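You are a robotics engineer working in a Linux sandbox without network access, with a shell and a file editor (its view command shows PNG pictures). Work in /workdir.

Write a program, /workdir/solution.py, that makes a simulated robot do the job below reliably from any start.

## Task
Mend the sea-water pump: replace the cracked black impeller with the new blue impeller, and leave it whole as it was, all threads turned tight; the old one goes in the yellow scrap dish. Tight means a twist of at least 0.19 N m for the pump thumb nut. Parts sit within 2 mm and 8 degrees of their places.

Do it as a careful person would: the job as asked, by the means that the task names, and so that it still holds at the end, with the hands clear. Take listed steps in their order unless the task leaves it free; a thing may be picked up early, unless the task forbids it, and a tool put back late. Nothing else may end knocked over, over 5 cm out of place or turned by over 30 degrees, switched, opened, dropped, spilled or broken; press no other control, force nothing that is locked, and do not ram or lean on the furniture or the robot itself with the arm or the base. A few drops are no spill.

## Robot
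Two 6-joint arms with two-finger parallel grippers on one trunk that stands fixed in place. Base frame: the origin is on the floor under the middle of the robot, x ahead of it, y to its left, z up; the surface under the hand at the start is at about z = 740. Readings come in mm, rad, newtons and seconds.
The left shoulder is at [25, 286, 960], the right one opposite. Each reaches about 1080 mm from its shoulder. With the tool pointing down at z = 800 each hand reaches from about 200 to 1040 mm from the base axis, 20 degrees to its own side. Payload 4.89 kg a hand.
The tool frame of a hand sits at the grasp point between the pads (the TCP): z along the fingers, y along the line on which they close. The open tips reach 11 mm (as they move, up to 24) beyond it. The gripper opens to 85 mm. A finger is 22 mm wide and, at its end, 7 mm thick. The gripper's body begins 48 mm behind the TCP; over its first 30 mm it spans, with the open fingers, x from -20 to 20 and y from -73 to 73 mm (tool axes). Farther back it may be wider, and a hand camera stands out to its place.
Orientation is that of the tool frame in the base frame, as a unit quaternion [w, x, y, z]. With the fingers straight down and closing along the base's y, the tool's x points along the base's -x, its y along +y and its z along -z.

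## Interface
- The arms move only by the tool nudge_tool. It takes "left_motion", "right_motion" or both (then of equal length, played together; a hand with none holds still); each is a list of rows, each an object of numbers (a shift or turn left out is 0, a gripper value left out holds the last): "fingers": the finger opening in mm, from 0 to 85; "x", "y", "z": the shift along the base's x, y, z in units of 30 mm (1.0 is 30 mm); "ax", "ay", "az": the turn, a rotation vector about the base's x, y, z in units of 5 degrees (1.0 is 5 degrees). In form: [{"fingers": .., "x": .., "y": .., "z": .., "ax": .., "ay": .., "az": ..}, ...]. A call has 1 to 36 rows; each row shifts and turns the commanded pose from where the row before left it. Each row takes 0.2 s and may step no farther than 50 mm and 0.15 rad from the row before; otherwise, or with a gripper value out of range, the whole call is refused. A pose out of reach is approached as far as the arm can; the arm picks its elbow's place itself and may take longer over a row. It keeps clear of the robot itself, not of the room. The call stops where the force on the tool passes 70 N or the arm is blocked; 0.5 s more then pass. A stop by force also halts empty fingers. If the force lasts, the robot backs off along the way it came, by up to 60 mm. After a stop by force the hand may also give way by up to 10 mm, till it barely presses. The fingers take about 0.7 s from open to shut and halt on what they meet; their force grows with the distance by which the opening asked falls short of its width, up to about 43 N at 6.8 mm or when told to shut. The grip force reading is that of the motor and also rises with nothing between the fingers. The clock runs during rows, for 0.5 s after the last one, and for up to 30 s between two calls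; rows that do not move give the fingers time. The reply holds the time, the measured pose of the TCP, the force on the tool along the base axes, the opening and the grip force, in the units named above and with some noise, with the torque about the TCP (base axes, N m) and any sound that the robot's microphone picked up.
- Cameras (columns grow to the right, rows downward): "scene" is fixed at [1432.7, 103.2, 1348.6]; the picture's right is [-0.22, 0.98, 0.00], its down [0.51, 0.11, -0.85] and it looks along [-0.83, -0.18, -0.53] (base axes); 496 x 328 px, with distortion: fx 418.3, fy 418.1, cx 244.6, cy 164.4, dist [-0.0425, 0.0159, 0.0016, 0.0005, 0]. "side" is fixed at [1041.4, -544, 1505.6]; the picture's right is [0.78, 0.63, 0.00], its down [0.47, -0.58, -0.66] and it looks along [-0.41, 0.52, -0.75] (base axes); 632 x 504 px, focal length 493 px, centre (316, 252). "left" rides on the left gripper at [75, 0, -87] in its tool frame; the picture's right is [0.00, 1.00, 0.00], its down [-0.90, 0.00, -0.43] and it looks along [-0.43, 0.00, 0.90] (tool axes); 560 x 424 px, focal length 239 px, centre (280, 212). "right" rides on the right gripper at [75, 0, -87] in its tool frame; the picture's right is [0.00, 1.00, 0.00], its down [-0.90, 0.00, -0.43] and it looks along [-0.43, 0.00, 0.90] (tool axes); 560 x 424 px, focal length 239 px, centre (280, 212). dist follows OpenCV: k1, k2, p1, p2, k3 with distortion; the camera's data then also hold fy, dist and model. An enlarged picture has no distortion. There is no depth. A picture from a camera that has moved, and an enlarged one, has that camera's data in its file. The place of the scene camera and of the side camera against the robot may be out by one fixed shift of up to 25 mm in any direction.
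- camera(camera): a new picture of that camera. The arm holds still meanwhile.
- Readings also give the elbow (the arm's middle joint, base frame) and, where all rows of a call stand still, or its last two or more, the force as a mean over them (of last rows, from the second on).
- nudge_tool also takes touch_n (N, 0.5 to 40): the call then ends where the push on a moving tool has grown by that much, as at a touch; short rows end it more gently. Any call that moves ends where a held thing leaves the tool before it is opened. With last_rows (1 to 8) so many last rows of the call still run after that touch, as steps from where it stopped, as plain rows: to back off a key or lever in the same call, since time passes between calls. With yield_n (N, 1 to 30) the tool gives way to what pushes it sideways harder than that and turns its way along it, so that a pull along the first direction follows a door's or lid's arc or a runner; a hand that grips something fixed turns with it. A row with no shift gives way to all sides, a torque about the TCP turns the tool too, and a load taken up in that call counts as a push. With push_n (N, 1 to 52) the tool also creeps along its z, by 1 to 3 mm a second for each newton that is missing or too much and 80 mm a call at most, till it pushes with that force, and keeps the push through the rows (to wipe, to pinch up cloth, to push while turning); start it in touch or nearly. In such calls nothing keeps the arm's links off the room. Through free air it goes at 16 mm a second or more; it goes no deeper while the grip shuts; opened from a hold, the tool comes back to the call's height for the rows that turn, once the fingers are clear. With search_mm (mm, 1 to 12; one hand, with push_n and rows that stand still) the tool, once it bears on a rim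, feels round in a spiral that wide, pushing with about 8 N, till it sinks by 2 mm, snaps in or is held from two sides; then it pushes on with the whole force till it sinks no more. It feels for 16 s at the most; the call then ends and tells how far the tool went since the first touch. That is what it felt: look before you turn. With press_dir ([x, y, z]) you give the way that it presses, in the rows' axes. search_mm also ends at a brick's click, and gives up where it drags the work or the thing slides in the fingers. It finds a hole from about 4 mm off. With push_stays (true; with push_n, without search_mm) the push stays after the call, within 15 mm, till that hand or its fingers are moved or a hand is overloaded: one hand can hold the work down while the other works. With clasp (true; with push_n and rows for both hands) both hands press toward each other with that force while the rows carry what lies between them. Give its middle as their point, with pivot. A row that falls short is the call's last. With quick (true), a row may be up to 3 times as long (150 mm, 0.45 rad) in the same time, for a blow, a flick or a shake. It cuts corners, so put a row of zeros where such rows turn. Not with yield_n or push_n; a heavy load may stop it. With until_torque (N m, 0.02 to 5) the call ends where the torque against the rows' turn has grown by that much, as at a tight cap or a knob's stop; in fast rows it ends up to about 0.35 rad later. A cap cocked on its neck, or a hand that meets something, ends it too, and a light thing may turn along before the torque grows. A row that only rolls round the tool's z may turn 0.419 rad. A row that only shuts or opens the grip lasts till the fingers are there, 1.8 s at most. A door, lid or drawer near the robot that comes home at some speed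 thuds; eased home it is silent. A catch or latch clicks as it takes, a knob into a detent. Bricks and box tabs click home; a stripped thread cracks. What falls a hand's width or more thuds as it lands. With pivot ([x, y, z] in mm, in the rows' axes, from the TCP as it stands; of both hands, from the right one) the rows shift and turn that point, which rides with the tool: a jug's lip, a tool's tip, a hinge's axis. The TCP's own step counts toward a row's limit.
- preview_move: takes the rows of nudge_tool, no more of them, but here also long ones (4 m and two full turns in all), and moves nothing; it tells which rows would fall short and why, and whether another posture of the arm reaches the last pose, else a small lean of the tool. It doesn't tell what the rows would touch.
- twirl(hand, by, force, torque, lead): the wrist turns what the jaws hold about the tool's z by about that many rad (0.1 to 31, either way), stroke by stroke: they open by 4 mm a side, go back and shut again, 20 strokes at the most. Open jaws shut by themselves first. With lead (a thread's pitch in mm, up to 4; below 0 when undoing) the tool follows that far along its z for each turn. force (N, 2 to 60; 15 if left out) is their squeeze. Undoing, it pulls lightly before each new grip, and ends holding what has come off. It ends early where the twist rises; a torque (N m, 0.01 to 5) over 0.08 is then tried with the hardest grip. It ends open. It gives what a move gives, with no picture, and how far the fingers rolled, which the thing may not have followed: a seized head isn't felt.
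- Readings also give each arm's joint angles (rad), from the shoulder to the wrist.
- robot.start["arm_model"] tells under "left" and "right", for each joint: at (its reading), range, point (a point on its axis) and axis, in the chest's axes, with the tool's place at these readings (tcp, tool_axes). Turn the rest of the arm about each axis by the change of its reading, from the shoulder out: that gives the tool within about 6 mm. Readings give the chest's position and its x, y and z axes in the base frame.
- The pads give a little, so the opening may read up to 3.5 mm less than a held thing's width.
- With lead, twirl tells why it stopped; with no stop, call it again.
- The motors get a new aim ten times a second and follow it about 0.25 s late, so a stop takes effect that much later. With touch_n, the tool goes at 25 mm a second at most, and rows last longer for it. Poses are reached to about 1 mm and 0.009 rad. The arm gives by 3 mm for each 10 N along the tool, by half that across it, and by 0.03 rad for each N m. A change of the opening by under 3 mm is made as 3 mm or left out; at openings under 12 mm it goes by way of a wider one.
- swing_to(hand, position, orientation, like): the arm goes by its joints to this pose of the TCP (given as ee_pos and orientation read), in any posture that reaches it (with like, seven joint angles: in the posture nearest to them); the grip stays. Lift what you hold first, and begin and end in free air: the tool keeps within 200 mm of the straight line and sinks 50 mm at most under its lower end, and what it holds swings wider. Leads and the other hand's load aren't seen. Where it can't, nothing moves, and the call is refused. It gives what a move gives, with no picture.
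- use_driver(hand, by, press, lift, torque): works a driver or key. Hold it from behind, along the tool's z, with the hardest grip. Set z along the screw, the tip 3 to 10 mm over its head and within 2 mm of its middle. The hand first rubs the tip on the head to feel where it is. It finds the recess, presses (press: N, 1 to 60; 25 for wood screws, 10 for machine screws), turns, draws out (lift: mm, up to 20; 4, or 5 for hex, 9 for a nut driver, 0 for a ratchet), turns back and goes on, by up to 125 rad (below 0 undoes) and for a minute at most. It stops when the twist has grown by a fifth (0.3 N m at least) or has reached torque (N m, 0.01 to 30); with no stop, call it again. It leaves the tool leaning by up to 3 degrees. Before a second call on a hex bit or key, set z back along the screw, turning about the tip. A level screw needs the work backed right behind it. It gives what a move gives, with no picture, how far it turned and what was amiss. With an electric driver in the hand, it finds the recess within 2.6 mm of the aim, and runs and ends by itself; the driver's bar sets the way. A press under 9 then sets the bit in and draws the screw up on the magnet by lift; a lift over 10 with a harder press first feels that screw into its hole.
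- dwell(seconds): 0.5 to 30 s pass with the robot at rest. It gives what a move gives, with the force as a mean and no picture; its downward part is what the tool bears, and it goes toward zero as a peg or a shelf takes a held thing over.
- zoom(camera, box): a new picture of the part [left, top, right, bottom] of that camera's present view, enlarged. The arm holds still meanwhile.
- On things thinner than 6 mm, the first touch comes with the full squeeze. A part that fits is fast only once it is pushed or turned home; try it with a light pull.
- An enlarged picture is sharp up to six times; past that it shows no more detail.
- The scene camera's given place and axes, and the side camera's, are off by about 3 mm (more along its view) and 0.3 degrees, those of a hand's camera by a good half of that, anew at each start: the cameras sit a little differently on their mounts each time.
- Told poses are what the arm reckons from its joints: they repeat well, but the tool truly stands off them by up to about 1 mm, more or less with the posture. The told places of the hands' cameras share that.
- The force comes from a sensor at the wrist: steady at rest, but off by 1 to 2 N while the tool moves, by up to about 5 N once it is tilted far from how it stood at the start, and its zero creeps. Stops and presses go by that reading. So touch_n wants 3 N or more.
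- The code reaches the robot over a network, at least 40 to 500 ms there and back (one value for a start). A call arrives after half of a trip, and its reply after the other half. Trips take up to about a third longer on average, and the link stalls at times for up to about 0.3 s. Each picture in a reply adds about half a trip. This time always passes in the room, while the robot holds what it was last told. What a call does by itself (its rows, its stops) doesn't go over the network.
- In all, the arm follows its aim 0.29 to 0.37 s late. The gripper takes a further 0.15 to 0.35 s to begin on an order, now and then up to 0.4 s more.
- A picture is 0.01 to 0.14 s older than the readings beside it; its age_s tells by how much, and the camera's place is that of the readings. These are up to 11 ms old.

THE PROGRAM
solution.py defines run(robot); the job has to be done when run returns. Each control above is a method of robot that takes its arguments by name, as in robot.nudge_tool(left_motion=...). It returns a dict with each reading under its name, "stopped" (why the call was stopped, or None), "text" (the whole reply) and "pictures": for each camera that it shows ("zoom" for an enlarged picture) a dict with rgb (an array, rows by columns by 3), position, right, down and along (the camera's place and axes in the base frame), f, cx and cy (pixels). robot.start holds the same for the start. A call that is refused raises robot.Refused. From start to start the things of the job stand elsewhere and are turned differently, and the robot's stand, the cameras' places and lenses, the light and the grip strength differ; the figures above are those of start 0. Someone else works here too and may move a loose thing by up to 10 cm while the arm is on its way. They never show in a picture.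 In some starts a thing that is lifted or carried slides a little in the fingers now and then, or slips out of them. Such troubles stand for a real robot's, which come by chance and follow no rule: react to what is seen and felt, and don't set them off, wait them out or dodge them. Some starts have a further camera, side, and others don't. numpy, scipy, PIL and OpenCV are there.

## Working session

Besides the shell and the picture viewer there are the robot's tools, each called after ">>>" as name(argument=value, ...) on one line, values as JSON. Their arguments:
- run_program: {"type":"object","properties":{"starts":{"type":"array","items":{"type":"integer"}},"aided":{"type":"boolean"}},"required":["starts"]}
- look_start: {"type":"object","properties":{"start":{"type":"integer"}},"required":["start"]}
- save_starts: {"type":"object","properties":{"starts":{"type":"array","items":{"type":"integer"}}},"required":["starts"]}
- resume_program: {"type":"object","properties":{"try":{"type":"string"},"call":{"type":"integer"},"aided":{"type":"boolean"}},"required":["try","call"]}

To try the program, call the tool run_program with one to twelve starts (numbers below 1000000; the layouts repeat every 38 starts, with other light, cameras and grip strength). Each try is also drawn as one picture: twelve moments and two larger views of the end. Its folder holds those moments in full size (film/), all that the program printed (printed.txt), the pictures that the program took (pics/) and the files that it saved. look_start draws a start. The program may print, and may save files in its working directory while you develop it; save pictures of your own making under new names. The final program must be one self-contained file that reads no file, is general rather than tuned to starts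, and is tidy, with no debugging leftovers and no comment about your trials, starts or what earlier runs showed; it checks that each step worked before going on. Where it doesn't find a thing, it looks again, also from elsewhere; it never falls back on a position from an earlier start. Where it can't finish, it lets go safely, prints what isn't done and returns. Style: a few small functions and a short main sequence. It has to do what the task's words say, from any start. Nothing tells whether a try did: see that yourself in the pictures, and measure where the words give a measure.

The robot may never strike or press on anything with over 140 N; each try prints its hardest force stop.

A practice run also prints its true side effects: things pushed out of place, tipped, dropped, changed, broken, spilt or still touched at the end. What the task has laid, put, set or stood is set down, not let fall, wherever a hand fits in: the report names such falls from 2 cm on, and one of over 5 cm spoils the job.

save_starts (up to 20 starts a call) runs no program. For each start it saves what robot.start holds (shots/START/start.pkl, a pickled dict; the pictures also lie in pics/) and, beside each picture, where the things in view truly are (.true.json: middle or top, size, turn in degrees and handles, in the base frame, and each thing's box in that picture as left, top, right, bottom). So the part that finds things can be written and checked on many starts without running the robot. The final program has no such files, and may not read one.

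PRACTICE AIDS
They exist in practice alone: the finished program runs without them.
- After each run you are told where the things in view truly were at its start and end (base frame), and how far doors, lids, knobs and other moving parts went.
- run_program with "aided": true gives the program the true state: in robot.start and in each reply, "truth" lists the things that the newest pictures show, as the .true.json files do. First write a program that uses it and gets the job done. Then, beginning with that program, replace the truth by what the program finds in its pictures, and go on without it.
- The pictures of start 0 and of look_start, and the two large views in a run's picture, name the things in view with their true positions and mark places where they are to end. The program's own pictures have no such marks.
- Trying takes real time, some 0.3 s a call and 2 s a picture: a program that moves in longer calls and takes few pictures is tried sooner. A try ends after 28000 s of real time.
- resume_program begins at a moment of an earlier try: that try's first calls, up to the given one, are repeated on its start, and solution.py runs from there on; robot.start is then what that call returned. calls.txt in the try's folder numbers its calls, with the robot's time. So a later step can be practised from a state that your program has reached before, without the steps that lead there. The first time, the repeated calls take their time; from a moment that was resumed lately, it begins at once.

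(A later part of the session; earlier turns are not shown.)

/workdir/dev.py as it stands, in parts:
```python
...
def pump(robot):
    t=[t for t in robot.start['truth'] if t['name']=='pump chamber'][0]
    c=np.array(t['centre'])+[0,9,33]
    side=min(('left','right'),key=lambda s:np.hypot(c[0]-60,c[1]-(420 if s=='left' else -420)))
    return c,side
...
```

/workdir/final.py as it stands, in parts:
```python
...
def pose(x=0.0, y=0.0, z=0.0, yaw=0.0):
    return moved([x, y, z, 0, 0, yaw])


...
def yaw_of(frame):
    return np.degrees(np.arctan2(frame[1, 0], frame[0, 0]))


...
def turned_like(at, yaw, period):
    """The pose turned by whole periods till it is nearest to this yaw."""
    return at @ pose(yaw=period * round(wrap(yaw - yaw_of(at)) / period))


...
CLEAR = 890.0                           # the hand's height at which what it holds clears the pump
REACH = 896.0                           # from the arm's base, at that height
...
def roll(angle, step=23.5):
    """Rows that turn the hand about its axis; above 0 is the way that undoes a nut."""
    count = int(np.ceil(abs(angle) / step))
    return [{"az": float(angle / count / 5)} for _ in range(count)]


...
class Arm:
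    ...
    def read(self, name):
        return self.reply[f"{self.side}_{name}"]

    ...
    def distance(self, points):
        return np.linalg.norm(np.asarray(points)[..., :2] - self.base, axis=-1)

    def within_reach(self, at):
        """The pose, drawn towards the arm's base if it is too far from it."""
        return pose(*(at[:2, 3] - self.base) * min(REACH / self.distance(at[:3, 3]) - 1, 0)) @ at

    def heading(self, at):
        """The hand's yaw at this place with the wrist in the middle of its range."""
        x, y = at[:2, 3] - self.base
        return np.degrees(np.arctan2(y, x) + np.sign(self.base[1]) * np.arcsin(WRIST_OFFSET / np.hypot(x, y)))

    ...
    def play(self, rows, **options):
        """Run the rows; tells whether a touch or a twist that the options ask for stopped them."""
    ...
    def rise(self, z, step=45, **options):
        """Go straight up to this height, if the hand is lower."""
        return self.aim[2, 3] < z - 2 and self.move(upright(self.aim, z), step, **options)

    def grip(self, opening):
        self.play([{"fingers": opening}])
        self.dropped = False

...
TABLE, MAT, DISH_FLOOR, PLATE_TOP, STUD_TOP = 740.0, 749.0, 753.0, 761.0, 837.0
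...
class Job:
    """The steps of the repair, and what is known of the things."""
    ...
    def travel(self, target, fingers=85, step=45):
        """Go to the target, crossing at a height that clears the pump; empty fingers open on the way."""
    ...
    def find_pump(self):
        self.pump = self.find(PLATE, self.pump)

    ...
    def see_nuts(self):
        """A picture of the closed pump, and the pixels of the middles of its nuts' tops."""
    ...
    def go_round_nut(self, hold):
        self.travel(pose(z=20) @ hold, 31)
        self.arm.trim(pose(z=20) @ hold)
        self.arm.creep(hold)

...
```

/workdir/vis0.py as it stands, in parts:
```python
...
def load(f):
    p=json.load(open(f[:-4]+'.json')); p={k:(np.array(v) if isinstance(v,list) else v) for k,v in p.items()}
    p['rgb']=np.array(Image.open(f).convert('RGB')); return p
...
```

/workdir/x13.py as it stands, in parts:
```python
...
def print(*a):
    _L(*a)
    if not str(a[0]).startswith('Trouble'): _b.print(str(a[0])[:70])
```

>>> run_program(starts=[512,513,514,515,516,517,518,519,520,521,522,523], aided=false)

```text
start 512: the program ran to its end; ended at 871 s after 436 calls; force stops 0; side effects: none; picture: runs/062_start512/film.png
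truly, at the start (base frame, mm): new blue impeller middle [659.0, 41.0, 760.0], turned 81.0 degrees; pump chamber middle [795.0, -104.0, 808.0], turned 180.0 degrees; pump cover middle [795.0, -104.0, 830.0], turned 180.0 degrees; pump thumb nut middle [795.0, -134.0, 833.0], turned 180.0 degrees; pump thumb nut middle [829.0, -76.0, 833.0], turned 180.0 degrees; pump thumb nut middle [761.0, -76.0, 833.0], turned 180.0 degrees; yellow scrap dish inside top [495.0, -90.0, 753.0], turned 180.0 degrees; pump leaflet middle [791.0, -372.0, 873.0], turned 178.0 degrees; yellow scrap dish middle [495.0, -90.0, 761.0], turned 180.0 degrees; pump pedestal middle [795.0, -95.0, 793.0], turned 180.0 degrees; pump kit board middle [795.0, -70.0, 744.0], turned 180.0 degrees
truly, at the end (base frame, mm): new blue impeller middle [795.0, -94.0, 806.0], turned 120.0 degrees; pump chamber middle [794.0, -104.0, 808.0], turned 180.0 degrees; pump cover middle [795.0, -103.0, 830.0], turned -180.0 degrees; pump thumb nut middle [795.0, -133.0, 833.0], turned 83.0 degrees; pump thumb nut middle [828.0, -74.0, 833.0], turned -135.0 degrees; pump thumb nut middle [761.0, -74.0, 833.0], turned 69.0 degrees; cracked black impeller middle [495.0, -89.0, 764.0], turned 180.0 degrees; yellow scrap dish inside top [495.0, -89.0, 753.0], turned 180.0 degrees; yellow scrap dish middle [495.0, -89.0, 761.0], turned 180.0 degrees
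The pump is mended.

start 513: the program ran to its end; ended at 1016 s after 449 calls; force stops 0; side effects: none; picture: runs/062_start513/film.png
truly, at the start (base frame, mm): new blue impeller middle [711.0, -23.0, 760.0], turned 75.0 degrees; pump chamber middle [895.0, -154.0, 808.0], turned 180.0 degrees; pump cover middle [895.0, -154.0, 830.0], turned -180.0 degrees; pump thumb nut middle [895.0, -184.0, 833.0], turned -180.0 degrees; pump thumb nut middle [929.0, -126.0, 833.0], turned -180.0 degrees; pump thumb nut middle [861.0, -126.0, 833.0], turned -180.0 degrees; yellow scrap dish inside top [595.0, -140.0, 753.0], turned -180.0 degrees; pump leaflet middle [856.0, -421.0, 873.0], turned 176.0 degrees; yellow scrap dish middle [595.0, -140.0, 761.0], turned -180.0 degrees
truly, at the end (base frame, mm): new blue impeller middle [896.0, -143.0, 806.0], turned 121.0 degrees; pump chamber middle [897.0, -153.0, 808.0], turned -180.0 degrees; pump cover middle [896.0, -152.0, 830.0], turned -180.0 degrees; pump thumb nut middle [897.0, -182.0, 833.0], turned 68.0 degrees; pump thumb nut middle [930.0, -123.0, 833.0], turned 65.0 degrees; pump thumb nut middle [863.0, -124.0, 833.0], turned 67.0 degrees; cracked black impeller middle [594.0, -140.0, 764.0], turned -180.0 degrees; yellow scrap dish inside top [594.0, -139.0, 753.0], turned 180.0 degrees; yellow scrap dish middle [594.0, -139.0, 761.0], turned 180.0 degrees
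The pump is mended.

start 514: the program ran to its end; ended at 885 s after 480 calls; force stops 0; side effects: none; picture: runs/062_start514/film.png
truly, at the start (base frame, mm): new blue impeller middle [647.0, 120.0, 760.0], turned 54.0 degrees; pump chamber middle [845.0, -4.0, 808.0], turned 180.0 degrees; pump cover middle [845.0, -4.0, 830.0], turned 180.0 degrees; pump thumb nut middle [845.0, -34.0, 833.0], turned 180.0 degrees; pump thumb nut middle [879.0, 24.0, 833.0], turned 180.0 degrees; pump thumb nut middle [811.0, 24.0, 833.0], turned 180.0 degrees; yellow scrap dish inside top [545.0, 10.0, 753.0], turned 180.0 degrees; yellow scrap dish middle [545.0, 10.0, 761.0], turned 180.0 degrees; pump leaflet middle [856.0, -267.0, 873.0], turned -179.0 degrees
truly, at the end (base frame, mm): new blue impeller middle [845.0, 6.0, 806.0], turned 1.0 degrees; pump chamber middle [845.0, -3.0, 808.0], turned -179.0 degrees; pump cover middle [846.0, -3.0, 830.0], turned -179.0 degrees; pump thumb nut middle [846.0, -33.0, 833.0], turned 85.0 degrees; pump thumb nut middle [879.0, 26.0, 833.0], turned 79.0 degrees; pump thumb nut middle [811.0, 25.0, 833.0], turned 69.0 degrees; cracked black impeller middle [546.0, 10.0, 764.0], turned -121.0 degrees; yellow scrap dish inside top [546.0, 10.0, 753.0], turned 180.0 degrees; yellow scrap dish middle [546.0, 10.0, 761.0], turned 180.0 degrees
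Trouble: the new impeller does not go on.
The pump is mended.

start 515: the program ran to its end; ended at 938 s after 435 calls; force stops 0; side effects: none; picture: runs/062_start515/film.png
truly, at the start (base frame, mm): new blue impeller middle [650.0, 74.0, 760.0], turned -129.0 degrees; pump chamber middle [795.0, -104.0, 808.0], turned 180.0 degrees; pump cover middle [795.0, -104.0, 830.0], turned 180.0 degrees; pump thumb nut middle [795.0, -134.0, 833.0], turned 180.0 degrees; pump thumb nut middle [829.0, -76.0, 833.0], turned 180.0 degrees; pump thumb nut middle [761.0, -76.0, 833.0], turned 180.0 degrees; yellow scrap dish inside top [495.0, -90.0, 753.0], turned 180.0 degrees; yellow scrap dish middle [495.0, -90.0, 761.0], turned 180.0 degrees; pump leaflet middle [832.0, -373.0, 873.0], turned 175.0 degrees
truly, at the end (base frame, mm): new blue impeller middle [795.0, -96.0, 806.0], turned -120.0 degrees; pump chamber middle [795.0, -105.0, 808.0], turned 180.0 degrees; pump cover middle [795.0, -105.0, 830.0], turned 180.0 degrees; pump thumb nut middle [795.0, -135.0, 833.0], turned 85.0 degrees; pump thumb nut middle [829.0, -76.0, 833.0], turned 52.0 degrees; pump thumb nut middle [761.0, -76.0, 833.0], turned 62.0 degrees; cracked black impeller middle [495.0, -88.0, 764.0], turned 180.0 degrees; yellow scrap dish inside top [495.0, -90.0, 753.0], turned 180.0 degrees; yellow scrap dish middle [495.0, -90.0, 761.0], turned 180.0 degrees
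The pump is mended.

start 516: the program ran to its end; ended at 971 s after 441 calls; force stops 0; side effects: none; picture: runs/062_start516/film.png
truly, at the start (base frame, mm): new blue impeller middle [653.0, 123.0, 760.0], turned 16.0 degrees; pump chamber middle [795.0, -54.0, 808.0], turned 180.0 degrees; pump cover middle [795.0, -54.0, 830.0], turned 180.0 degrees; pump thumb nut middle [795.0, -84.0, 833.0], turned 180.0 degrees; pump thumb nut middle [829.0, -26.0, 833.0], turned 180.0 degrees; pump thumb nut middle [761.0, -26.0, 833.0], turned 180.0 degrees; yellow scrap dish inside top [495.0, -40.0, 753.0], turned 180.0 degrees; pump leaflet middle [745.0, -320.0, 873.0], turned -179.0 degrees; pump pedestal middle [795.0, -45.0, 793.0], turned 180.0 degrees; yellow scrap dish middle [495.0, -40.0, 761.0], turned 180.0 degrees; pump kit board middle [795.0, -20.0, 744.0], turned 180.0 degrees
truly, at the end (base frame, mm): new blue impeller middle [795.0, -45.0, 806.0], turned 0.0 degrees; pump chamber middle [795.0, -55.0, 808.0], turned 180.0 degrees; pump cover middle [796.0, -55.0, 830.0], turned -180.0 degrees; pump thumb nut middle [795.0, -84.0, 833.0], turned 84.0 degrees; pump thumb nut middle [829.0, -25.0, 833.0], turned 76.0 degrees; pump thumb nut middle [761.0, -25.0, 833.0], turned 68.0 degrees; cracked black impeller middle [496.0, -40.0, 764.0], turned -180.0 degrees; yellow scrap dish inside top [495.0, -40.0, 753.0], turned 180.0 degrees; yellow scrap dish middle [495.0, -40.0, 761.0], turned 180.0 degrees
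Trouble: the new impeller has slid in the fingers.
The pump is mended.

start 517: the program ran to its end; ended at 875 s after 427 calls; force stops 0; side effects: none; picture: runs/062_start517/film.png
truly, at the start (base frame, mm): new blue impeller middle [676.0, 27.0, 760.0], turned 53.0 degrees; pump chamber middle [795.0, -104.0, 808.0], turned 180.0 degrees; pump cover middle [795.0, -104.0, 830.0], turned 180.0 degrees; pump thumb nut middle [795.0, -134.0, 833.0], turned 180.0 degrees; pump thumb nut middle [829.0, -76.0, 833.0], turned 180.0 degrees; pump thumb nut middle [761.0, -76.0, 833.0], turned 180.0 degrees; yellow scrap dish inside top [495.0, -90.0, 753.0], turned 180.0 degrees; pump leaflet middle [820.0, -370.0, 873.0], turned 174.0 degrees; yellow scrap dish middle [495.0, -90.0, 761.0], turned 180.0 degrees; pump pedestal middle [795.0, -95.0, 793.0], turned 180.0 degrees; pump kit board middle [795.0, -70.0, 744.0], turned 180.0 degrees
truly, at the end (base frame, mm): new blue impeller middle [796.0, -94.0, 806.0], turned 60.0 degrees; pump chamber middle [795.0, -103.0, 808.0], turned -180.0 degrees; pump cover middle [795.0, -103.0, 830.0], turned 180.0 degrees; pump thumb nut middle [796.0, -133.0, 833.0], turned 86.0 degrees; pump thumb nut middle [829.0, -74.0, 833.0], turned 73.0 degrees; pump thumb nut middle [762.0, -74.0, 833.0], turned 68.0 degrees; cracked black impeller middle [495.0, -89.0, 764.0], turned 179.0 degrees; yellow scrap dish inside top [496.0, -89.0, 753.0], turned 180.0 degrees; yellow scrap dish middle [496.0, -89.0, 761.0], turned 180.0 degrees
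The pump is mended.

start 518: the simulator could not run this start; take another

start 519: the program ran to its end; ended at 912 s after 477 calls; force stops 0; side effects: none; picture: runs/062_start519/film.png
truly, at the start (base frame, mm): new blue impeller middle [559.0, 40.0, 760.0], turned 85.0 degrees; pump chamber middle [795.0, -104.0, 808.0], turned 180.0 degrees; pump cover middle [795.0, -104.0, 830.0], turned 180.0 degrees; pump thumb nut middle [795.0, -134.0, 833.0], turned 180.0 degrees; pump thumb nut middle [829.0, -76.0, 833.0], turned 180.0 degrees; pump thumb nut middle [761.0, -76.0, 833.0], turned 180.0 degrees; yellow scrap dish inside top [495.0, -90.0, 753.0], turned 180.0 degrees; pump leaflet middle [846.0, -377.0, 873.0], turned 178.0 degrees; yellow scrap dish middle [495.0, -90.0, 761.0], turned 180.0 degrees; pump kit board middle [795.0, -70.0, 744.0], turned 180.0 degrees; pump pedestal middle [795.0, -95.0, 793.0], turned 180.0 degrees
truly, at the end (base frame, mm): new blue impeller middle [795.0, -96.0, 806.0], turned 120.0 degrees; pump chamber middle [794.0, -105.0, 808.0], turned 180.0 degrees; pump cover middle [794.0, -104.0, 830.0], turned 180.0 degrees; pump thumb nut middle [795.0, -135.0, 833.0], turned 53.0 degrees; pump thumb nut middle [828.0, -76.0, 833.0], turned 46.0 degrees; pump thumb nut middle [761.0, -76.0, 833.0], turned 68.0 degrees; cracked black impeller middle [495.0, -92.0, 764.0], turned 180.0 degrees; yellow scrap dish inside top [495.0, -90.0, 753.0], turned 180.0 degrees; yellow scrap dish middle [495.0, -90.0, 761.0], turned 180.0 degrees
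Trouble: the chamber has slid in the fingers.
Trouble: the chamber has slid in the fingers.
The pump is mended.

start 520: the program ran to its end; ended at 899 s after 471 calls; force stops 0; side effects: none; picture: runs/062_start520/film.png
truly, at the start (base frame, mm): new blue impeller middle [630.0, 113.0, 760.0], turned 143.0 degrees; pump chamber middle [795.0, -54.0, 808.0], turned 180.0 degrees; pump cover middle [795.0, -54.0, 830.0], turned 180.0 degrees; pump thumb nut middle [795.0, -84.0, 833.0], turned 180.0 degrees; pump thumb nut middle [829.0, -26.0, 833.0], turned 180.0 degrees; pump thumb nut middle [761.0, -26.0, 833.0], turned 180.0 degrees; yellow scrap dish inside top [495.0, -40.0, 753.0], turned 180.0 degrees; pump leaflet middle [766.0, -326.0, 873.0], turned -174.0 degrees; yellow scrap dish middle [495.0, -40.0, 761.0], turned 180.0 degrees
truly, at the end (base frame, mm): new blue impeller middle [793.0, -44.0, 806.0], turned 119.0 degrees; pump chamber middle [794.0, -53.0, 808.0], turned 180.0 degrees; pump cover middle [793.0, -54.0, 830.0], turned 180.0 degrees; pump thumb nut middle [793.0, -83.0, 833.0], turned 84.0 degrees; pump thumb nut middle [827.0, -25.0, 833.0], turned 74.0 degrees; pump thumb nut middle [760.0, -25.0, 833.0], turned 67.0 degrees; cracked black impeller middle [494.0, -39.0, 764.0], turned -180.0 degrees; yellow scrap dish inside top [494.0, -39.0, 753.0], turned 180.0 degrees; yellow scrap dish middle [494.0, -39.0, 761.0], turned 180.0 degrees
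Trouble: the cover has slid in the fingers.
Trouble: the cover has slid in the fingers.
Trouble: a part slipped out of the fingers.
The pump is mended.

start 521: the program ran to its end; ended at 954 s after 522 calls; force stops 0; side effects: none; picture: runs/062_start521/film.png
truly, at the start (base frame, mm): new blue impeller middle [747.0, 14.0, 760.0], turned -112.0 degrees; pump chamber middle [895.0, -104.0, 808.0], turned 180.0 degrees; pump cover middle [895.0, -104.0, 830.0], turned 180.0 degrees; pump thumb nut middle [895.0, -134.0, 833.0], turned 180.0 degrees; pump thumb nut middle [929.0, -76.0, 833.0], turned 180.0 degrees; pump thumb nut middle [861.0, -76.0, 833.0], turned 180.0 degrees; yellow scrap dish inside top [595.0, -90.0, 753.0], turned 180.0 degrees; pump leaflet middle [769.0, -371.0, 873.0], turned -175.0 degrees; yellow scrap dish middle [595.0, -90.0, 761.0], turned 180.0 degrees
truly, at the end (base frame, mm): new blue impeller middle [896.0, -93.0, 806.0], turned 1.0 degrees; pump chamber middle [897.0, -102.0, 808.0], turned -179.0 degrees; pump cover middle [896.0, -102.0, 830.0], turned -179.0 degrees; pump thumb nut middle [897.0, -132.0, 833.0], turned -82.0 degrees; pump thumb nut middle [930.0, -73.0, 833.0], turned 52.0 degrees; pump thumb nut middle [863.0, -74.0, 833.0], turned 78.0 degrees; cracked black impeller middle [600.0, -89.0, 764.0], turned 180.0 degrees; yellow scrap dish inside top [600.0, -90.0, 753.0], turned -180.0 degrees; yellow scrap dish middle [600.0, -90.0, 761.0], turned -180.0 degrees
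Trouble: a part slipped out of the fingers.
Trouble: a part slipped out of the fingers.
Trouble: a part slipped out of the fingers.
Trouble: a part slipped out of the fingers.
Trouble: the thumb nut is not in the fingers.
Trouble: the thumb nut is not upright in the fingers.
The pump is mended.

start 522: the program ran to its end; ended at 867 s after 435 calls; force stops 0; side effects: none; picture: runs/062_start522/film.png
truly, at the start (base frame, mm): new blue impeller middle [588.0, 181.0, 760.0], turned 25.0 degrees; pump chamber middle [795.0, -4.0, 808.0], turned 180.0 degrees; pump cover middle [795.0, -4.0, 830.0], turned 180.0 degrees; pump thumb nut middle [795.0, -34.0, 833.0], turned 180.0 degrees; pump thumb nut middle [829.0, 24.0, 833.0], turned 180.0 degrees; pump thumb nut middle [761.0, 24.0, 833.0], turned 180.0 degrees; yellow scrap dish inside top [495.0, 10.0, 753.0], turned 180.0 degrees; pump leaflet middle [862.0, -258.0, 873.0], turned 178.0 degrees; yellow scrap dish middle [495.0, 10.0, 761.0], turned 180.0 degrees
truly, at the end (base frame, mm): new blue impeller middle [794.0, 6.0, 806.0], turned -60.0 degrees; pump chamber middle [793.0, -4.0, 808.0], turned 180.0 degrees; pump cover middle [794.0, -3.0, 830.0], turned -180.0 degrees; pump thumb nut middle [794.0, -33.0, 833.0], turned 79.0 degrees; pump thumb nut middle [828.0, 25.0, 833.0], turned 60.0 degrees; pump thumb nut middle [760.0, 25.0, 833.0], turned 69.0 degrees; cracked black impeller middle [494.0, 11.0, 764.0], turned -121.0 degrees; yellow scrap dish inside top [494.0, 10.0, 753.0], turned 180.0 degrees; yellow scrap dish middle [494.0, 10.0, 761.0], turned 180.0 degrees
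The pump is mended.

start 523: the program ran to its end; ended at 1072 s after 531 calls; force stops 0; side effects: none; picture: runs/062_start523/film.png
truly, at the start (base frame, mm): new blue impeller middle [550.0, 46.0, 760.0], turned -55.0 degrees; pump chamber middle [795.0, -104.0, 808.0], turned 180.0 degrees; pump cover middle [795.0, -104.0, 830.0], turned 180.0 degrees; pump thumb nut middle [795.0, -134.0, 833.0], turned 180.0 degrees; pump thumb nut middle [829.0, -76.0, 833.0], turned 180.0 degrees; pump thumb nut middle [761.0, -76.0, 833.0], turned 180.0 degrees; yellow scrap dish inside top [495.0, -90.0, 753.0], turned 180.0 degrees; pump leaflet middle [756.0, -369.0, 873.0], turned -179.0 degrees; pump kit board middle [795.0, -70.0, 744.0], turned 180.0 degrees; pump pedestal middle [795.0, -95.0, 793.0], turned 180.0 degrees; yellow scrap dish middle [495.0, -90.0, 761.0], turned 180.0 degrees
truly, at the end (base frame, mm): new blue impeller middle [795.0, -97.0, 806.0], turned 0.0 degrees; pump chamber middle [795.0, -106.0, 808.0], turned 180.0 degrees; pump cover middle [795.0, -107.0, 830.0], turned 180.0 degrees; pump thumb nut middle [794.0, -136.0, 833.0], turned 69.0 degrees; pump thumb nut middle [828.0, -78.0, 833.0], turned 83.0 degrees; pump thumb nut middle [761.0, -77.0, 833.0], turned 64.0 degrees; cracked black impeller middle [495.0, -92.0, 764.0], turned -180.0 degrees; yellow scrap dish inside top [495.0, -91.0, 753.0], turned 180.0 degrees; yellow scrap dish middle [495.0, -91.0, 761.0], turned 180.0 degrees
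Trouble: a part slipped out of the fingers.
Trouble: the new impeller has slid in the fingers.
Trouble: a part slipped out of the fingers.
Trouble: the cover has slid in the fingers.
Trouble: the thumb nut has slid in the fingers.
The pump is mended.
```

View /workdir/runs/062_start521/film.png

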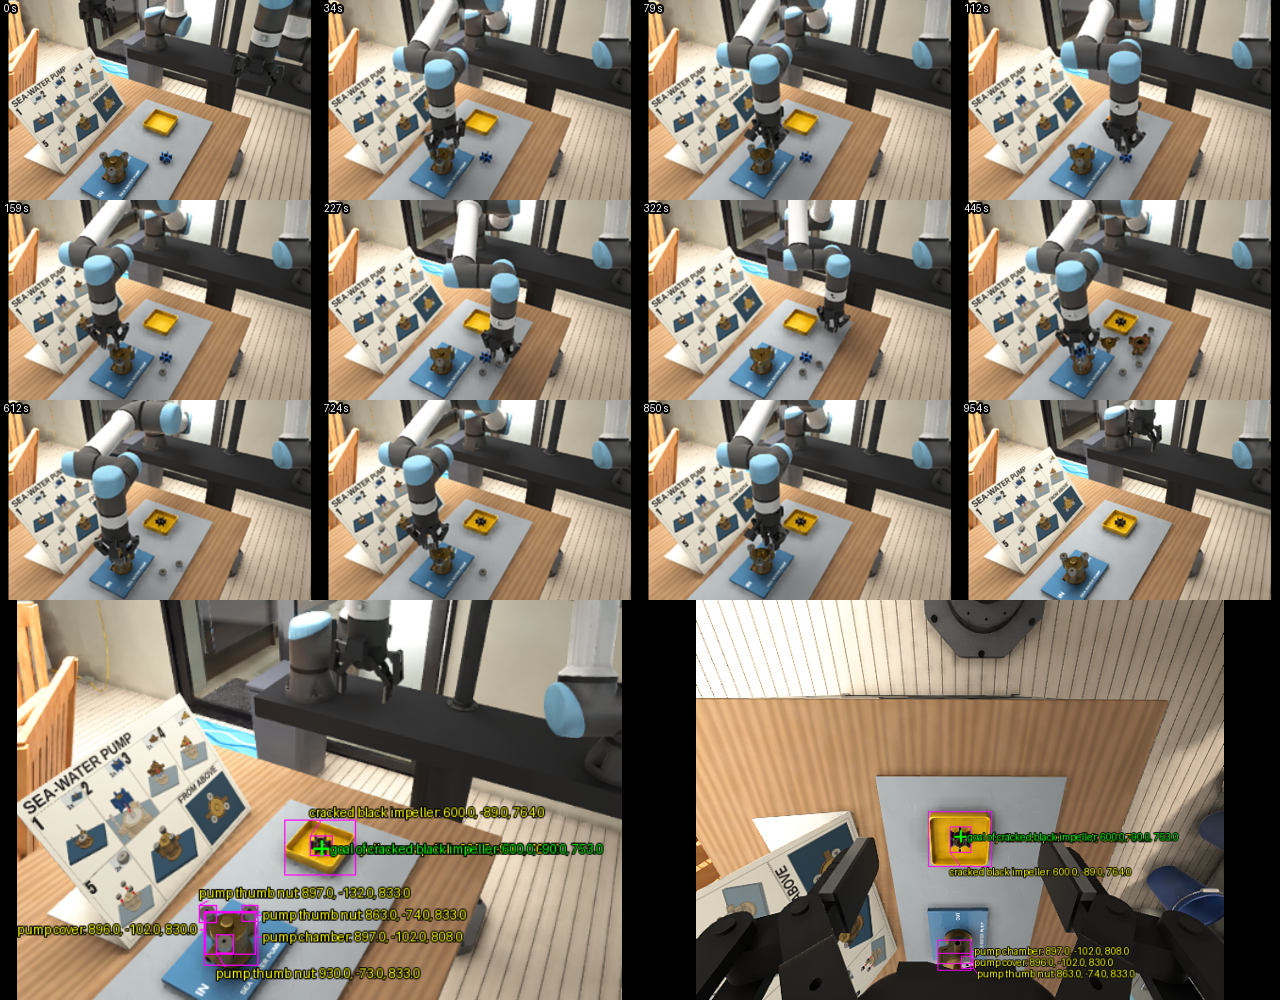

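```bash
cd /workdir && ls runs/062_start521 runs/062_start512; tail -75 runs/062_start512/calls.txt | cut -c1-220; cat build.sh; ls -t x*.py | head -3; grep -l "torque" x*.py k*.py h*.py g*.py
```

```text
runs/062_start512:
calls.txt
film
film.png
pics
printed.txt
solution.py

runs/062_start521:
calls.txt
film
film.png
pics
printed.txt
solution.py
362 787.7 s nudge_tool
363 789.1 s nudge_tool
364 790.3 s nudge_tool
365 792.3 s nudge_tool
366 792.5 s zoom
367 793.2 s zoom
368 794.4 s nudge_tool
369 794.6 s zoom
370 796.9 s nudge_tool
371 797.9 s nudge_tool
372 799.8 s nudge_tool
373 800.8 s nudge_tool
374 802.4 s nudge_tool
375 803.4 s nudge_tool
376 804.4 s nudge_tool
377 805.4 s nudge_tool
378 806.4 s nudge_tool
379 807.4 s nudge_tool
380 808.4 s nudge_tool
381 809.4 s nudge_tool
382 810.4 s nudge_tool
383 811.5 s nudge_tool
384 812.6 s nudge_tool
385 813.6 s nudge_tool
386 815.0 s nudge_tool
387 815.9 s nudge_tool
388 817.7 s nudge_tool
389 817.9 s zoom
390 818.5 s zoom
391 819.8 s nudge_tool
392 820.0 s zoom
393 822.7 s nudge_tool
394 823.7 s nudge_tool
395 825.5 s nudge_tool
396 826.5 s nudge_tool
397 828.1 s nudge_tool
398 829.1 s nudge_tool
399 830.1 s nudge_tool
400 831.2 s nudge_tool
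401 832.2 s nudge_tool
402 833.2 s nudge_tool
403 834.3 s nudge_tool
404 835.3 s nudge_tool
405 836.3 s nudge_tool
406 837.3 s nudge_tool
407 838.3 s nudge_tool
408 839.4 s nudge_tool
409 840.4 s nudge_tool
410 841.4 s nudge_tool
411 842.4 s nudge_tool
412 843.4 s nudge_tool
413 844.8 s nudge_tool
414 845.8 s nudge_tool
415 847.4 s nudge_tool
416 847.5 s zoom
417 848.1 s zoom
418 849.4 s nudge_tool
419 849.6 s zoom
420 851.6 s nudge_tool
421 852.6 s nudge_tool
422 854.4 s nudge_tool
423 855.5 s nudge_tool
424 856.9 s nudge_tool
425 857.9 s nudge_tool
426 858.9 s nudge_tool
427 859.9 s nudge_tool
428 861.3 s nudge_tool
429 862.3 s nudge_tool
430 863.9 s nudge_tool
431 864.1 s zoom
432 864.8 s zoom
433 867.3 s nudge_tool
434 867.5 s zoom
435 868.0 s zoom
436 870.5 s nudge_tool
cd /workdir; cat src/1_parts.py src/2_vision.py src/3_arm.py src/4_job.py > final.py
if [ "$1" = final ]; then cp final.py solution.py; else cat final.py src/9_dev.py $1 > solution.py; fi
python3 -m py_compile solution.py && wc -l final.py
x13.py
x12.py
x11.py
x8.py
```

```bash
cd /workdir && for f in x13.py x12.py x11.py; do echo "== $f"; cat $f; done; echo; cat src/9_dev.py; tail -3 runs/062_start521/calls.txt
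```

```text
== x13.py
# practice only: let go of the load at random moments of plain moves
import sys as _sys
_rng=np.random.default_rng(); _P=0.04; _left=[0]
_att=Job.attempt
def _attempt(self,*a):
    _left[0]=2; return _att(self,*a)
Job.attempt=_attempt
_pl=Arm.play
def _play3(self,rows,**o):
    j=_S.get('job')
    if j and j.load and j.load not in (j.old,j.new) and self is j.arm and not o and _left[0] and _sys._getframe(1).f_code.co_name=='move':
        hits=np.flatnonzero(_rng.random(len(rows))<_P)
        if len(hits):
            k=max(hits[0]-1,0); _left[0]-=1
            rows=[dict(r) for r in rows[:k+4]]; rows[k]['fingers']=min(85,max(self.read('width'),j.load.part.fingers[2])+6)
            _pl(self,rows); self.dropped=True
            _L('FORCED',j.load.part.name,_d(self.hand))
            raise Trouble('forced '+j.load.part.name)
    return _pl(self,rows,**o)
Arm.play=_play3
_pr=print
def print(*a):
    _L(*a)
    if not str(a[0]).startswith('Trouble'): _b.print(str(a[0])[:70])
== x12.py
def _run(robot):
    j=_job(robot,'054_start340',156); j.arm.aim=j.arm.hand; j.arm.dropped=True
    print(j.attempt(j.take_off,j.chamber)); j.attempt(j.withdraw)
== x11.py
def _run(robot):
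    j=_job(robot,'054_start340',62); j.arm.aim=j.arm.hand
    n0,n1,_=j.nuts
    n0.at=pose(766.4,183.5,749); n0.spot=n0.at
    n1.on_pump=False; n1.at=pose(700,175,749); n1.spot=pose(693,184,749); n1.held=pose(z=-28)
    print(j.attempt(j.take_off,n1)); j.attempt(j.withdraw)



# ================= development logging (not part of the final program)
import time as _t, functools as _f, traceback as _tb, builtins as _b, pickle as _pk
np.set_printoptions(precision=2,suppress=True,linewidth=200)
_log=open('log.txt','w'); _S=dict(d=0,n=0,t=0,truth={})
def _L(*a): _log.write(f"{_S['n']:4d} {_S['t']:6.1f} "+' '*_S['d']+' '.join(map(str,a))+'\n'); _log.flush()
def _d(x):
    if isinstance(x,np.ndarray) and x.shape==(4,4): return f"<{x[0,3]:.1f} {x[1,3]:.1f} {x[2,3]:.1f} y{yaw_of(x):.1f}"+(f" t{tilt_of(x):.1f}>" if tilt_of(x)>.05 else ">")
    if isinstance(x,Item): return x.part.name+(str(_S['job'].nuts.index(x)) if x.part is NUT else '')
    if isinstance(x,Part): return x.name
    if isinstance(x,(float,np.floating)): return f"{x:.2f}"
    if isinstance(x,(tuple,list)): return '('+' '.join(map(_d,x))+')'
    if isinstance(x,(View,Job,Arm)): return ''
    if callable(x): return x.__name__
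    return str(x)
def _wrapm(cls,name):
    fn=getattr(cls,name)
    @_f.wraps(fn)
    def g(self,*a,**k):
        _S['job']=self; (name in _QUIET[:-3]) or _L('>',name,*map(_d,a)); _S['d']+=1
        try: r=fn(self,*a,**k)
        finally: _S['d']-=1
        ex=''
        if name in('find_pump','calibrate','put_pump_back','pull_within_reach'): ex='pump '+_d(self.pump)
        if name=='calibrate': ex+=f" mount {gap(np.eye(4),self.arm.mount)}"
        if name in('check_hold','pick_up') and self.load: ex='held '+_d(self.load.held)
        if name not in _QUIET or ex: _L('<',name,_d(r),ex)
        if name in('attempt','pick_up'):
            try: _pk.dump(_state(self),open(f"state_{_S['n']}.pkl",'wb'))
            except Exception as e: _L('nostate',e)
        return r
    setattr(cls,name,g)
_QUIET=('find_pump','free_hand','release','lift_clear','attempt','go_round_nut','lay_aside')
def _items(j): return j.nuts+[j.cover,j.chamber,j.old,j.new]
def _state(j):
    return dict(side=j.arm.side,mount=j.arm.mount,aim=j.arm.aim,pump=j.pump,home=j.home,dish=j.dish,load=_items(j).index(j.load) if j.load else None,
        items=[(i.on_pump,i.at,i.spot,i.held) for i in _items(j)])
def _restore(j,path):
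    s=_pk.load(open(path,'rb')); j.arms.sort(key=lambda a:a.side!=s['side']); j.arm=j.arms[0]
    j.arm.mount,j.arm.aim,j.pump,j.home,j.dish=s['mount'],s['aim'],s['pump'],s['home'],s['dish']
    for i,v in zip(_items(j),s['items']): i.on_pump,i.at,i.spot,i.held=v
    j.load=None if s['load'] is None else _items(j)[s['load']]
for _n,_v in list(vars(Job).items()):
    if callable(_v) and not isinstance(_v,staticmethod) and not _n.startswith('_') and _n not in ('travel','over_nut','sightings','see','see_nuts','seated','free_mat','levels','obstacles'): _wrapm(Job,_n)
_match=match
def match(view,part,levels,centre,radius,*a,**k):
    t=_t.process_time(); r=_match(view,part,levels,centre,radius,*a,**k); _L('match',part.name,'r',round(radius),_d(r),f'{_t.process_time()-t:.1f}s'); return r
_ml=match_loose
def match_loose(view,part,*a):
    global match
    t=_t.process_time(); m,match=match,_match
    try: r=_ml(view,part,*a)
    finally: match=m
    _L('loose',part.name,_d(a[0]),a[1][:2,3],_d(r),f'{_t.process_time()-t:.1f}s'); return r
_fit=fit
def fit(view,part,guess,spread):
    r=_fit(view,part,guess,spread)
    return r
class _Robot:
    def __init__(s,r): s._r=r; s.start=r.start; s.Refused=r.Refused; s.tr(r.start)
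    def tr(s,r):
        for t in r.get('truth',[]) or []:
            if 'centre' not in t or 'yaw' not in t or 'tilt' not in t: continue
            old=_S['truth'].setdefault(t['name'],[]); key=(*map(int,t['centre']),int(t['yaw']),int(t['tilt']))
            if not any(np.abs(np.subtract(key[:3],o[:3])).max()<1.5 and abs(wrap(key[3]-o[3]))<3 and abs(key[4]-o[4])<2 for o in old[-(6 if 'nut' in t['name'] else 1):]):
                old.append(key); _L('   TRUE',t['name'],key)
    def __getattr__(s,name):
        fn=getattr(s._r,name)
        def g(**k):
            r=fn(**k); _S['n']+=1; _S['t']=r.get('time_s',_S['t'])
            if name not in('camera','zoom'):
                h='left' if 'left_motion' in k or k.get('hand')=='left' else 'right'; rows=k.get(h+'_motion',[])
                fs=[x['fingers'] for x in rows if 'fingers' in x]; opt={a:b for a,b in k.items() if 'motion' not in a}
                q=r[h+'_orientation']; R=Rotation.from_quat(np.roll(q,-1)).as_matrix()@FLIP[:3,:3]
                extra=[l[:70] for l in r['text'].split('\n') if l and not l.startswith(('left_','right_','chest','time_s','left joints','right joints','truth','stopped'))]
                _L('.',h[0],len(rows),fs or '',opt or '',np.array(r[h+'_ee_pos']).round(1).tolist(),f"y{np.degrees(np.arctan2(R[1,0],R[0,0])):.1f} F{r[h+'_ft_force']} T{r[h+'_ft_torque'][2]} w{r[h+'_width']} g{r[h+'_grasp_force']}",'STOP '+r['stopped'].split('): ')[-1][:40] if r['stopped'] else 'e'+str((np.array(r[h+'_ee_pos'])-_S['aim'][:3,3]).round(1).tolist()).replace(' ','')+f" s{_S['step']:.0f}" if name=='nudge_tool' else '',extra or '')
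            s.tr(r); return r
        return g
_run=run
def print(*a): _L(*a); _b.print(*a)
def run(robot):
    try: _run(_Robot(robot))
    except Exception: _L(_tb.format_exc()); _b.print(_tb.format_exc()[-400:])
def _job(robot,run,call):
    """a Job as it was after that call of that run"""
    now=robot.start; n=int(run.split('start')[1].split('_')[0])
    robot.start=_pk.load(open(f'/workdir/shots/{n}/start.pkl','rb'))
    j=Job(robot); robot.start=now
    for a in j.arms: a.reply.update(now); a.aim=a.hand
    _restore(j,f'/workdir/runs/{run}/state_{call}.pkl'); _S['job']=j; _S['n']=call
    return j
_play=Arm.play
def _play2(self,rows,**o):
    aim=self.aim
    for row in rows: aim=shifted(aim,self.UNITS*[row.get(k,0) for k in self.KEYS])
    _S['aim']=aim; _S['step']=max(np.linalg.norm([30*r.get(k,0) for k in 'xyz']) for r in rows)
    return _play(self,rows,**o)
Arm.play=_play2
520 951.7 s zoom
521 952.1 s zoom
522 954.3 s nudge_tool
```

>>> save_starts(starts=[512,521])

```text
shots/512: start.pkl, pics/000_scene.true.json, pics/000_right.true.json, pics/000_left.true.json, pics/000_side.true.json
shots/521: start.pkl, pics/000_scene.true.json, pics/000_right.true.json, pics/000_left.true.json, pics/000_side.true.json
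```

```bash
cd /workdir && cat > x14.py <<'EOF'
# practice only: at what twist does each nut begin to turn further?
def _run(robot):
    now=robot.start; n=int(open('/workdir/probe_start.txt').read())
    robot.start=_pk.load(open(f'/workdir/shots/{n}/start.pkl','rb'))
    j=Job(robot); robot.start=now
    for a in j.arms: a.reply.update(now); a.aim=a.hand
    _S['job']=j; arm=j.arm
    j.pump=pose({512:795,521:896}[n],-93,MAT,0)
    j.find_pump(); j.travel(arm.within_reach(pose(*j.pump[:2,3],CLEAR))); j.see_nuts()
    for nut in j.nuts:
        j.find_pump(); seat=j.pump@nut.seat
        if arm.distance(seat[:3,3])>REACH+4: continue
        across = yaw_of(j.pump) + np.degrees(np.arctan2(nut.seat[1, 3], nut.seat[0, 3]))
        hold = turned_like(pose(*seat[:2, 3], seat[2, 3] + 29, across), arm.heading(seat), 180) @ pose(yaw=35)
        j.go_round_nut(hold); un=arm.read('ft_torque')[2]; arm.grip(0); out=[]
        def yaw():
            r=robot.camera(camera=arm.side)
            ts=[t for t in r['truth'] if 'nut' in t['name'] and np.hypot(*(np.array(t['centre'][:2])-seat[:2,3]))<8]
            return ts[0]['yaw'] if ts else None
        out.append((0,yaw()))
        for k in range(10):
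            arm.play(roll(-1.0)); out.append((round(arm.read('ft_torque')[2]-un,2),yaw()))
            if out[-1][0]>0.42: break
        print(seat[:2,3].round(),out); arm.grip(31); arm.rise(CLEAR,20)
EOF
echo 512 > probe_start.txt; sh build.sh x14.py
```

```text
1031 final.py
```

>>> resume_program(try="062_start512", call=436, aided=true)

```text
start 512: the program ran to its end; ended at 943 s after 79 calls; force stops 0; side effects: none; picture: runs/064_start512/film.png
truly, at the start (base frame, mm): new blue impeller middle [659.0, 41.0, 760.0], turned 81.0 degrees; pump chamber middle [795.0, -104.0, 808.0], turned 180.0 degrees; pump cover middle [795.0, -104.0, 830.0], turned 180.0 degrees; pump thumb nut middle [795.0, -134.0, 833.0], turned 180.0 degrees; pump thumb nut middle [829.0, -76.0, 833.0], turned 180.0 degrees; pump thumb nut middle [761.0, -76.0, 833.0], turned 180.0 degrees; yellow scrap dish inside top [495.0, -90.0, 753.0], turned 180.0 degrees; pump leaflet middle [791.0, -372.0, 873.0], turned 178.0 degrees; yellow scrap dish middle [495.0, -90.0, 761.0], turned 180.0 degrees; pump pedestal middle [795.0, -95.0, 793.0], turned 180.0 degrees; pump kit board middle [795.0, -70.0, 744.0], turned 180.0 degrees
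truly, at the end (base frame, mm): new blue impeller middle [794.0, -94.0, 806.0], turned 120.0 degrees; pump chamber middle [794.0, -103.0, 808.0], turned 180.0 degrees; pump cover middle [794.0, -103.0, 830.0], turned -180.0 degrees; pump thumb nut middle [794.0, -133.0, 833.0], turned 80.0 degrees; pump thumb nut middle [828.0, -74.0, 833.0], turned -136.0 degrees; pump thumb nut middle [761.0, -74.0, 833.0], turned 68.0 degrees; cracked black impeller middle [495.0, -89.0, 764.0], turned 180.0 degrees; yellow scrap dish inside top [495.0, -89.0, 753.0], turned 180.0 degrees; pump pedestal middle [794.0, -94.0, 793.0], turned 180.0 degrees; pump kit board middle [795.0, -69.0, 744.0], turned 180.0 degrees; pump leaflet middle [791.0, -372.0, 873.0], turned 178.0 degrees; yellow scrap dish middle [495.0, -89.0, 761.0], turned 180.0 degrees
[760. -74.] [(0, 69.0), (0.19, 69.0), (0.16, 69.0), (0.15, 69.0), (0.17, 69.0), (0.14, 69.0), (0.15, 69.0), (0.13, 68.0), (0.07, 68.0), (0.08, 68.0), (0.16, 68.0)]
[ 794. -133.] [(0, 83.0), (0.34, 82.0), (0.33, 82.0), (0.34, 81.0), (0.43, 80.0)]
[827. -74.] [(0, -135.0), (0.08, -135.0), (0.1, -135.0), (0.14, -135.0), (0.19, -135.0), (0.23, -135.0), (0.2, -136.0), (0.31, -136.0), (0.32, -136.0), (0.38, -136.0), (0.38, -136.0)]
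```

```bash
cd /workdir && echo 521 > probe_start.txt && grep -n -A32 "go_round\|^ *[0-9]* *[0-9.]* \. r" runs/064_start512/log.txt | sed -n 1,45p | cut -c1-200
```

```text
16:   3  875.5 . r 1 [85]  [792.3, -93.0, 890.6] y-0.3 F[-0.5, -0.7, -0.2] T-0.02 w85.1 g0.1 e[-1.1,0.6,0.6] s22 
17-   4  875.5 match thumb nut r 12 (<759.9 -74.8 827.1 y7.0> 0.90) 0.1s
18-   4  875.5 match thumb nut r 12 (<793.8 -133.0 827.1 y5.8> 0.87) 0.1s
19-   4  875.5 match thumb nut r 12 (<827.3 -74.5 827.3 y12.8> 0.91) 0.0s
20-   4  875.5  > find pump <793.4 -93.6 749.0 y0.3>
21-   5  876.9   . r 1 [85]  [812.9, -93.2, 890.7] y-0.3 F[-0.2, 0.1, -0.2] T-0.01 w85.1 g0.0 e[-0.5,0.4,0.7] s20 
22-   6  876.9   match pump r 20 (<793.7 -93.6 749.0 y0.3> 0.66) 0.3s
23-   6  876.9  < find <793.7 -93.6 749.0 y0.3> 
24-   6  876.9 < find_pump None pump <793.7 -93.6 749.0 y0.3>
25:   6  876.9 > go_round_nut <759.8 -74.3 855.0 y5.3>
26-   7  879.4  . r 2 [31]  [759.0, -73.7, 891.2] y4.9 F[-0.4, -0.4, 0.1] T0.0 w31.2 g0.0 e[-0.8,0.6,1.2] s28 
27-   8  880.4  . r 1 [31]  [759.3, -73.9, 876.2] y4.9 F[0.0, -0.5, -0.2] T0.0 w31.2 g0.0 e[-0.5,0.4,1.2] s15 
28-   9  882.2  . r 5  {'touch_n': 6} [759.1, -73.6, 854.8] y5.3 F[-0.2, -0.2, -0.5] T-0.01 w30.8 g0.0 e[-0.7,0.7,-0.2] s4 
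29:  10  883.6 . r 1 [0]  [759.0, -74.7, 855.1] y5.2 F[-0.9, -3.8, 0.4] T-0.03 w24.9 g41.6 e[-0.8,-0.4,0.1] s0 
30:  12  884.9 . r 1   [759.0, -74.7, 855.1] y5.0 F[-2.2, -3.6, -0.1] T0.18 w24.9 g41.8 e[-0.8,-0.4,0.1] s0 
31:  14  886.2 . r 1   [759.3, -74.6, 855.1] y3.9 F[-1.7, -4.4, 0.4] T0.15 w24.9 g42.3 e[-0.5,-0.3,0.1] s0 
32:  16  887.5 . r 1   [759.2, -74.6, 855.1] y3.1 F[0.6, -3.8, 0.7] T0.14 w24.9 g42.2 e[-0.6,-0.3,0.1] s0 
33:  18  888.7 . r 1   [759.2, -74.6, 855.0] y1.9 F[1.1, -3.6, -0.2] T0.16 w24.9 g42.2 e[-0.6,-0.3,-0.0] s0 
34:  20  890.0 . r 1   [759.2, -74.6, 855.0] y0.9 F[1.0, -3.7, -0.2] T0.13 w24.9 g41.7 e[-0.6,-0.3,-0.0] s0 
35:  22  891.3 . r 1   [759.2, -74.5, 855.0] y-0.0 F[1.0, -4.0, -0.2] T0.14 w24.9 g41.7 e[-0.6,-0.2,-0.0] s0 
36:  24  892.6 . r 1   [759.2, -74.5, 855.0] y-0.9 F[0.7, -3.8, 0.1] T0.12 w24.4 g41.6 e[-0.6,-0.2,-0.0] s0 
37:  26  893.9 . r 1   [759.1, -74.4, 854.9] y-2.1 F[0.8, -3.7, 0.2] T0.06 w24.4 g42.0 e[-0.7,-0.1,-0.1] s0 
38:  28  895.2 . r 1   [759.1, -74.4, 854.9] y-3.2 F[-1.9, -5.4, 1.2] T0.07 w24.4 g42.1 e[-0.7,-0.1,-0.1] s0 
39:  30  896.4 . r 1   [759.1, -74.3, 854.9] y-4.1 F[1.0, -3.7, 0.1] T0.15 w24.4 g42.0 e[-0.7,-0.0,-0.1] s0 
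40-  31  896.4 [760. -74.] [(0, 69.0), (0.19, 69.0), (0.16, 69.0), (0.15, 69.0), (0.17, 69.0), (0.14, 69.0), (0.15, 69.0), (0.13, 68.0), (0.07, 68.0), (0.08, 68.0), (0.16, 68.0)]
41:  32  898.1 . r 1 [31]  [759.0, -73.5, 854.7] y-4.2 F[-0.3, -0.2, -0.2] T-0.02 w31.2 g0.0 e[-0.8,0.8,-0.3] s0 
42:  33  899.3 . r 2   [759.2, -73.4, 889.9] y-4.2 F[0.1, 0.2, -0.5] T-0.02 w31.2 g0.1 e[-0.6,0.9,-0.1] s17 
43-  33  899.3  > find pump <793.7 -93.6 749.0 y0.3>
44-  34  901.1   . r 2 [85]  [813.3, -92.5, 890.2] y-0.0 F[-0.6, 0.0, -0.2] T-0.02 w85.1 g0.3 e[-0.4,1.1,0.2] s29 
45-  35  901.1   match pump r 20 (<793.5 -93.6 749.0 y0.3> 0.77) 0.3s
46-  35  901.1  < find <793.5 -93.6 749.0 y0.3> 
47-  35  901.1 < find_pump None pump <793.5 -93.6 749.0 y0.3>
48:  35  901.1 > go_round_nut <793.7 -132.6 855.0 y125.3>
49-  36  904.1  . r 7 [31]  [793.4, -132.4, 890.5] y125.7 F[0.1, -0.4, -0.2] T-0.02 w30.8 g0.0 e[-0.3,0.2,0.5] s44 
50-  37  905.1  . r 1 [31]  [793.2, -132.0, 875.2] y125.6 F[0.0, -0.7, 0.0] T-0.01 w30.8 g0.0 e[-0.5,0.6,0.2] s15 
51-  38  906.9  . r 5  {'touch_n': 6} [793.3, -132.3, 855.0] y125.1 F[0.1, -0.2, -0.2] T-0.01 w30.8 g0.1 e[-0.4,0.3,-0.0] s4 
52:  39  908.3 . r 1 [0]  [793.7, -132.0, 855.1] y125.2 F[1.7, 0.7, 0.8] T0.04 w24.4 g41.7 e[-0.0,0.6,0.1] s0 
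53-  40  908.3    TRUE cracked black impeller (495, -89, 764, 180, 0)
54:  41  909.6 . r 1   [793.7, -132.0, 855.1] y124.8 F[-0.3, -0.3, 1.2] T0.33 w24.4 g41.9 e[-0.0,0.6,0.1] s0 
55:  43  910.9 . r 1   [793.7, -132.0, 855.1] y123.8 F[-0.1, 0.0, 0.2] T0.32 w24.4 g41.5 e[-0.0,0.6,0.1] s0 
56:  45  912.2 . r 1   [793.7, -131.9, 855.0] y122.8 F[-1.1, -0.6, 0.4] T0.33 w24.4 g41.5 e[-0.0,0.7,-0.0] s0 
57:  47  913.5 . r 1   [793.8, -131.9, 855.0] y121.6 F[1.2, 0.1, -0.1] T0.42 w24.4 g41.8 e[0.1,0.7,-0.0] s0 
58-  47  913.5    TRUE pump thumb nut (795, -133, 833, 80, 0)
59-  48  913.5 [ 794. -133.] [(0, 83.0), (0.34, 82.0), (0.33, 82.0), (0.34, 81.0), (0.43, 80.0)]
60:  49  915.8 . r 1 [31]  [792.9, -132.3, 855.1] y120.8 F[-0.1, -0.3, -0.5] T-0.01 w31.2 g0.1 e[-0.8,0.3,0.1] s0 
```

>>> resume_program(try="062_start521", call=522, aided=true)

```text
start 521: the program ran to its end; ended at 999 s after 64 calls; force stops 0; side effects: none; picture: runs/065_start521/film.png
truly, at the start (base frame, mm): new blue impeller middle [747.0, 14.0, 760.0], turned -112.0 degrees; pump chamber middle [895.0, -104.0, 808.0], turned 180.0 degrees; pump cover middle [895.0, -104.0, 830.0], turned 180.0 degrees; pump thumb nut middle [895.0, -134.0, 833.0], turned 180.0 degrees; pump thumb nut middle [929.0, -76.0, 833.0], turned 180.0 degrees; pump thumb nut middle [861.0, -76.0, 833.0], turned 180.0 degrees; yellow scrap dish inside top [595.0, -90.0, 753.0], turned 180.0 degrees; pump leaflet middle [769.0, -371.0, 873.0], turned -175.0 degrees; yellow scrap dish middle [595.0, -90.0, 761.0], turned 180.0 degrees
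truly, at the end (base frame, mm): new blue impeller middle [896.0, -93.0, 806.0], turned 1.0 degrees; pump chamber middle [897.0, -102.0, 808.0], turned -179.0 degrees; pump cover middle [896.0, -102.0, 830.0], turned -179.0 degrees; pump thumb nut middle [897.0, -132.0, 833.0], turned -83.0 degrees; pump thumb nut middle [930.0, -73.0, 833.0], turned 52.0 degrees; pump thumb nut middle [863.0, -74.0, 833.0], turned 76.0 degrees; cracked black impeller middle [600.0, -89.0, 764.0], turned 180.0 degrees; yellow scrap dish inside top [600.0, -90.0, 753.0], turned -180.0 degrees; pump pedestal middle [897.0, -93.0, 793.0], turned -179.0 degrees; pump kit board middle [900.0, -70.0, 744.0], turned -180.0 degrees; pump leaflet middle [769.0, -371.0, 873.0], turned -175.0 degrees; yellow scrap dish middle [600.0, -90.0, 761.0], turned -180.0 degrees
[861. -74.] [(0, 78.0), (0.19, 78.0), (0.19, 78.0), (0.21, 78.0), (0.29, 78.0), (0.3, 78.0), (0.34, 77.0), (0.34, 77.0), (0.41, 77.0), (0.37, 77.0), (0.42, 76.0)]
[ 896. -132.] [(0, -82.0), (0.22, -82.0), (0.2, -83.0), (0.22, -83.0), (0.19, -83.0), (0.16, -83.0), (0.17, -83.0), (0.16, -83.0), (0.12, -83.0), (0.11, -83.0), (0.05, -83.0)]
```

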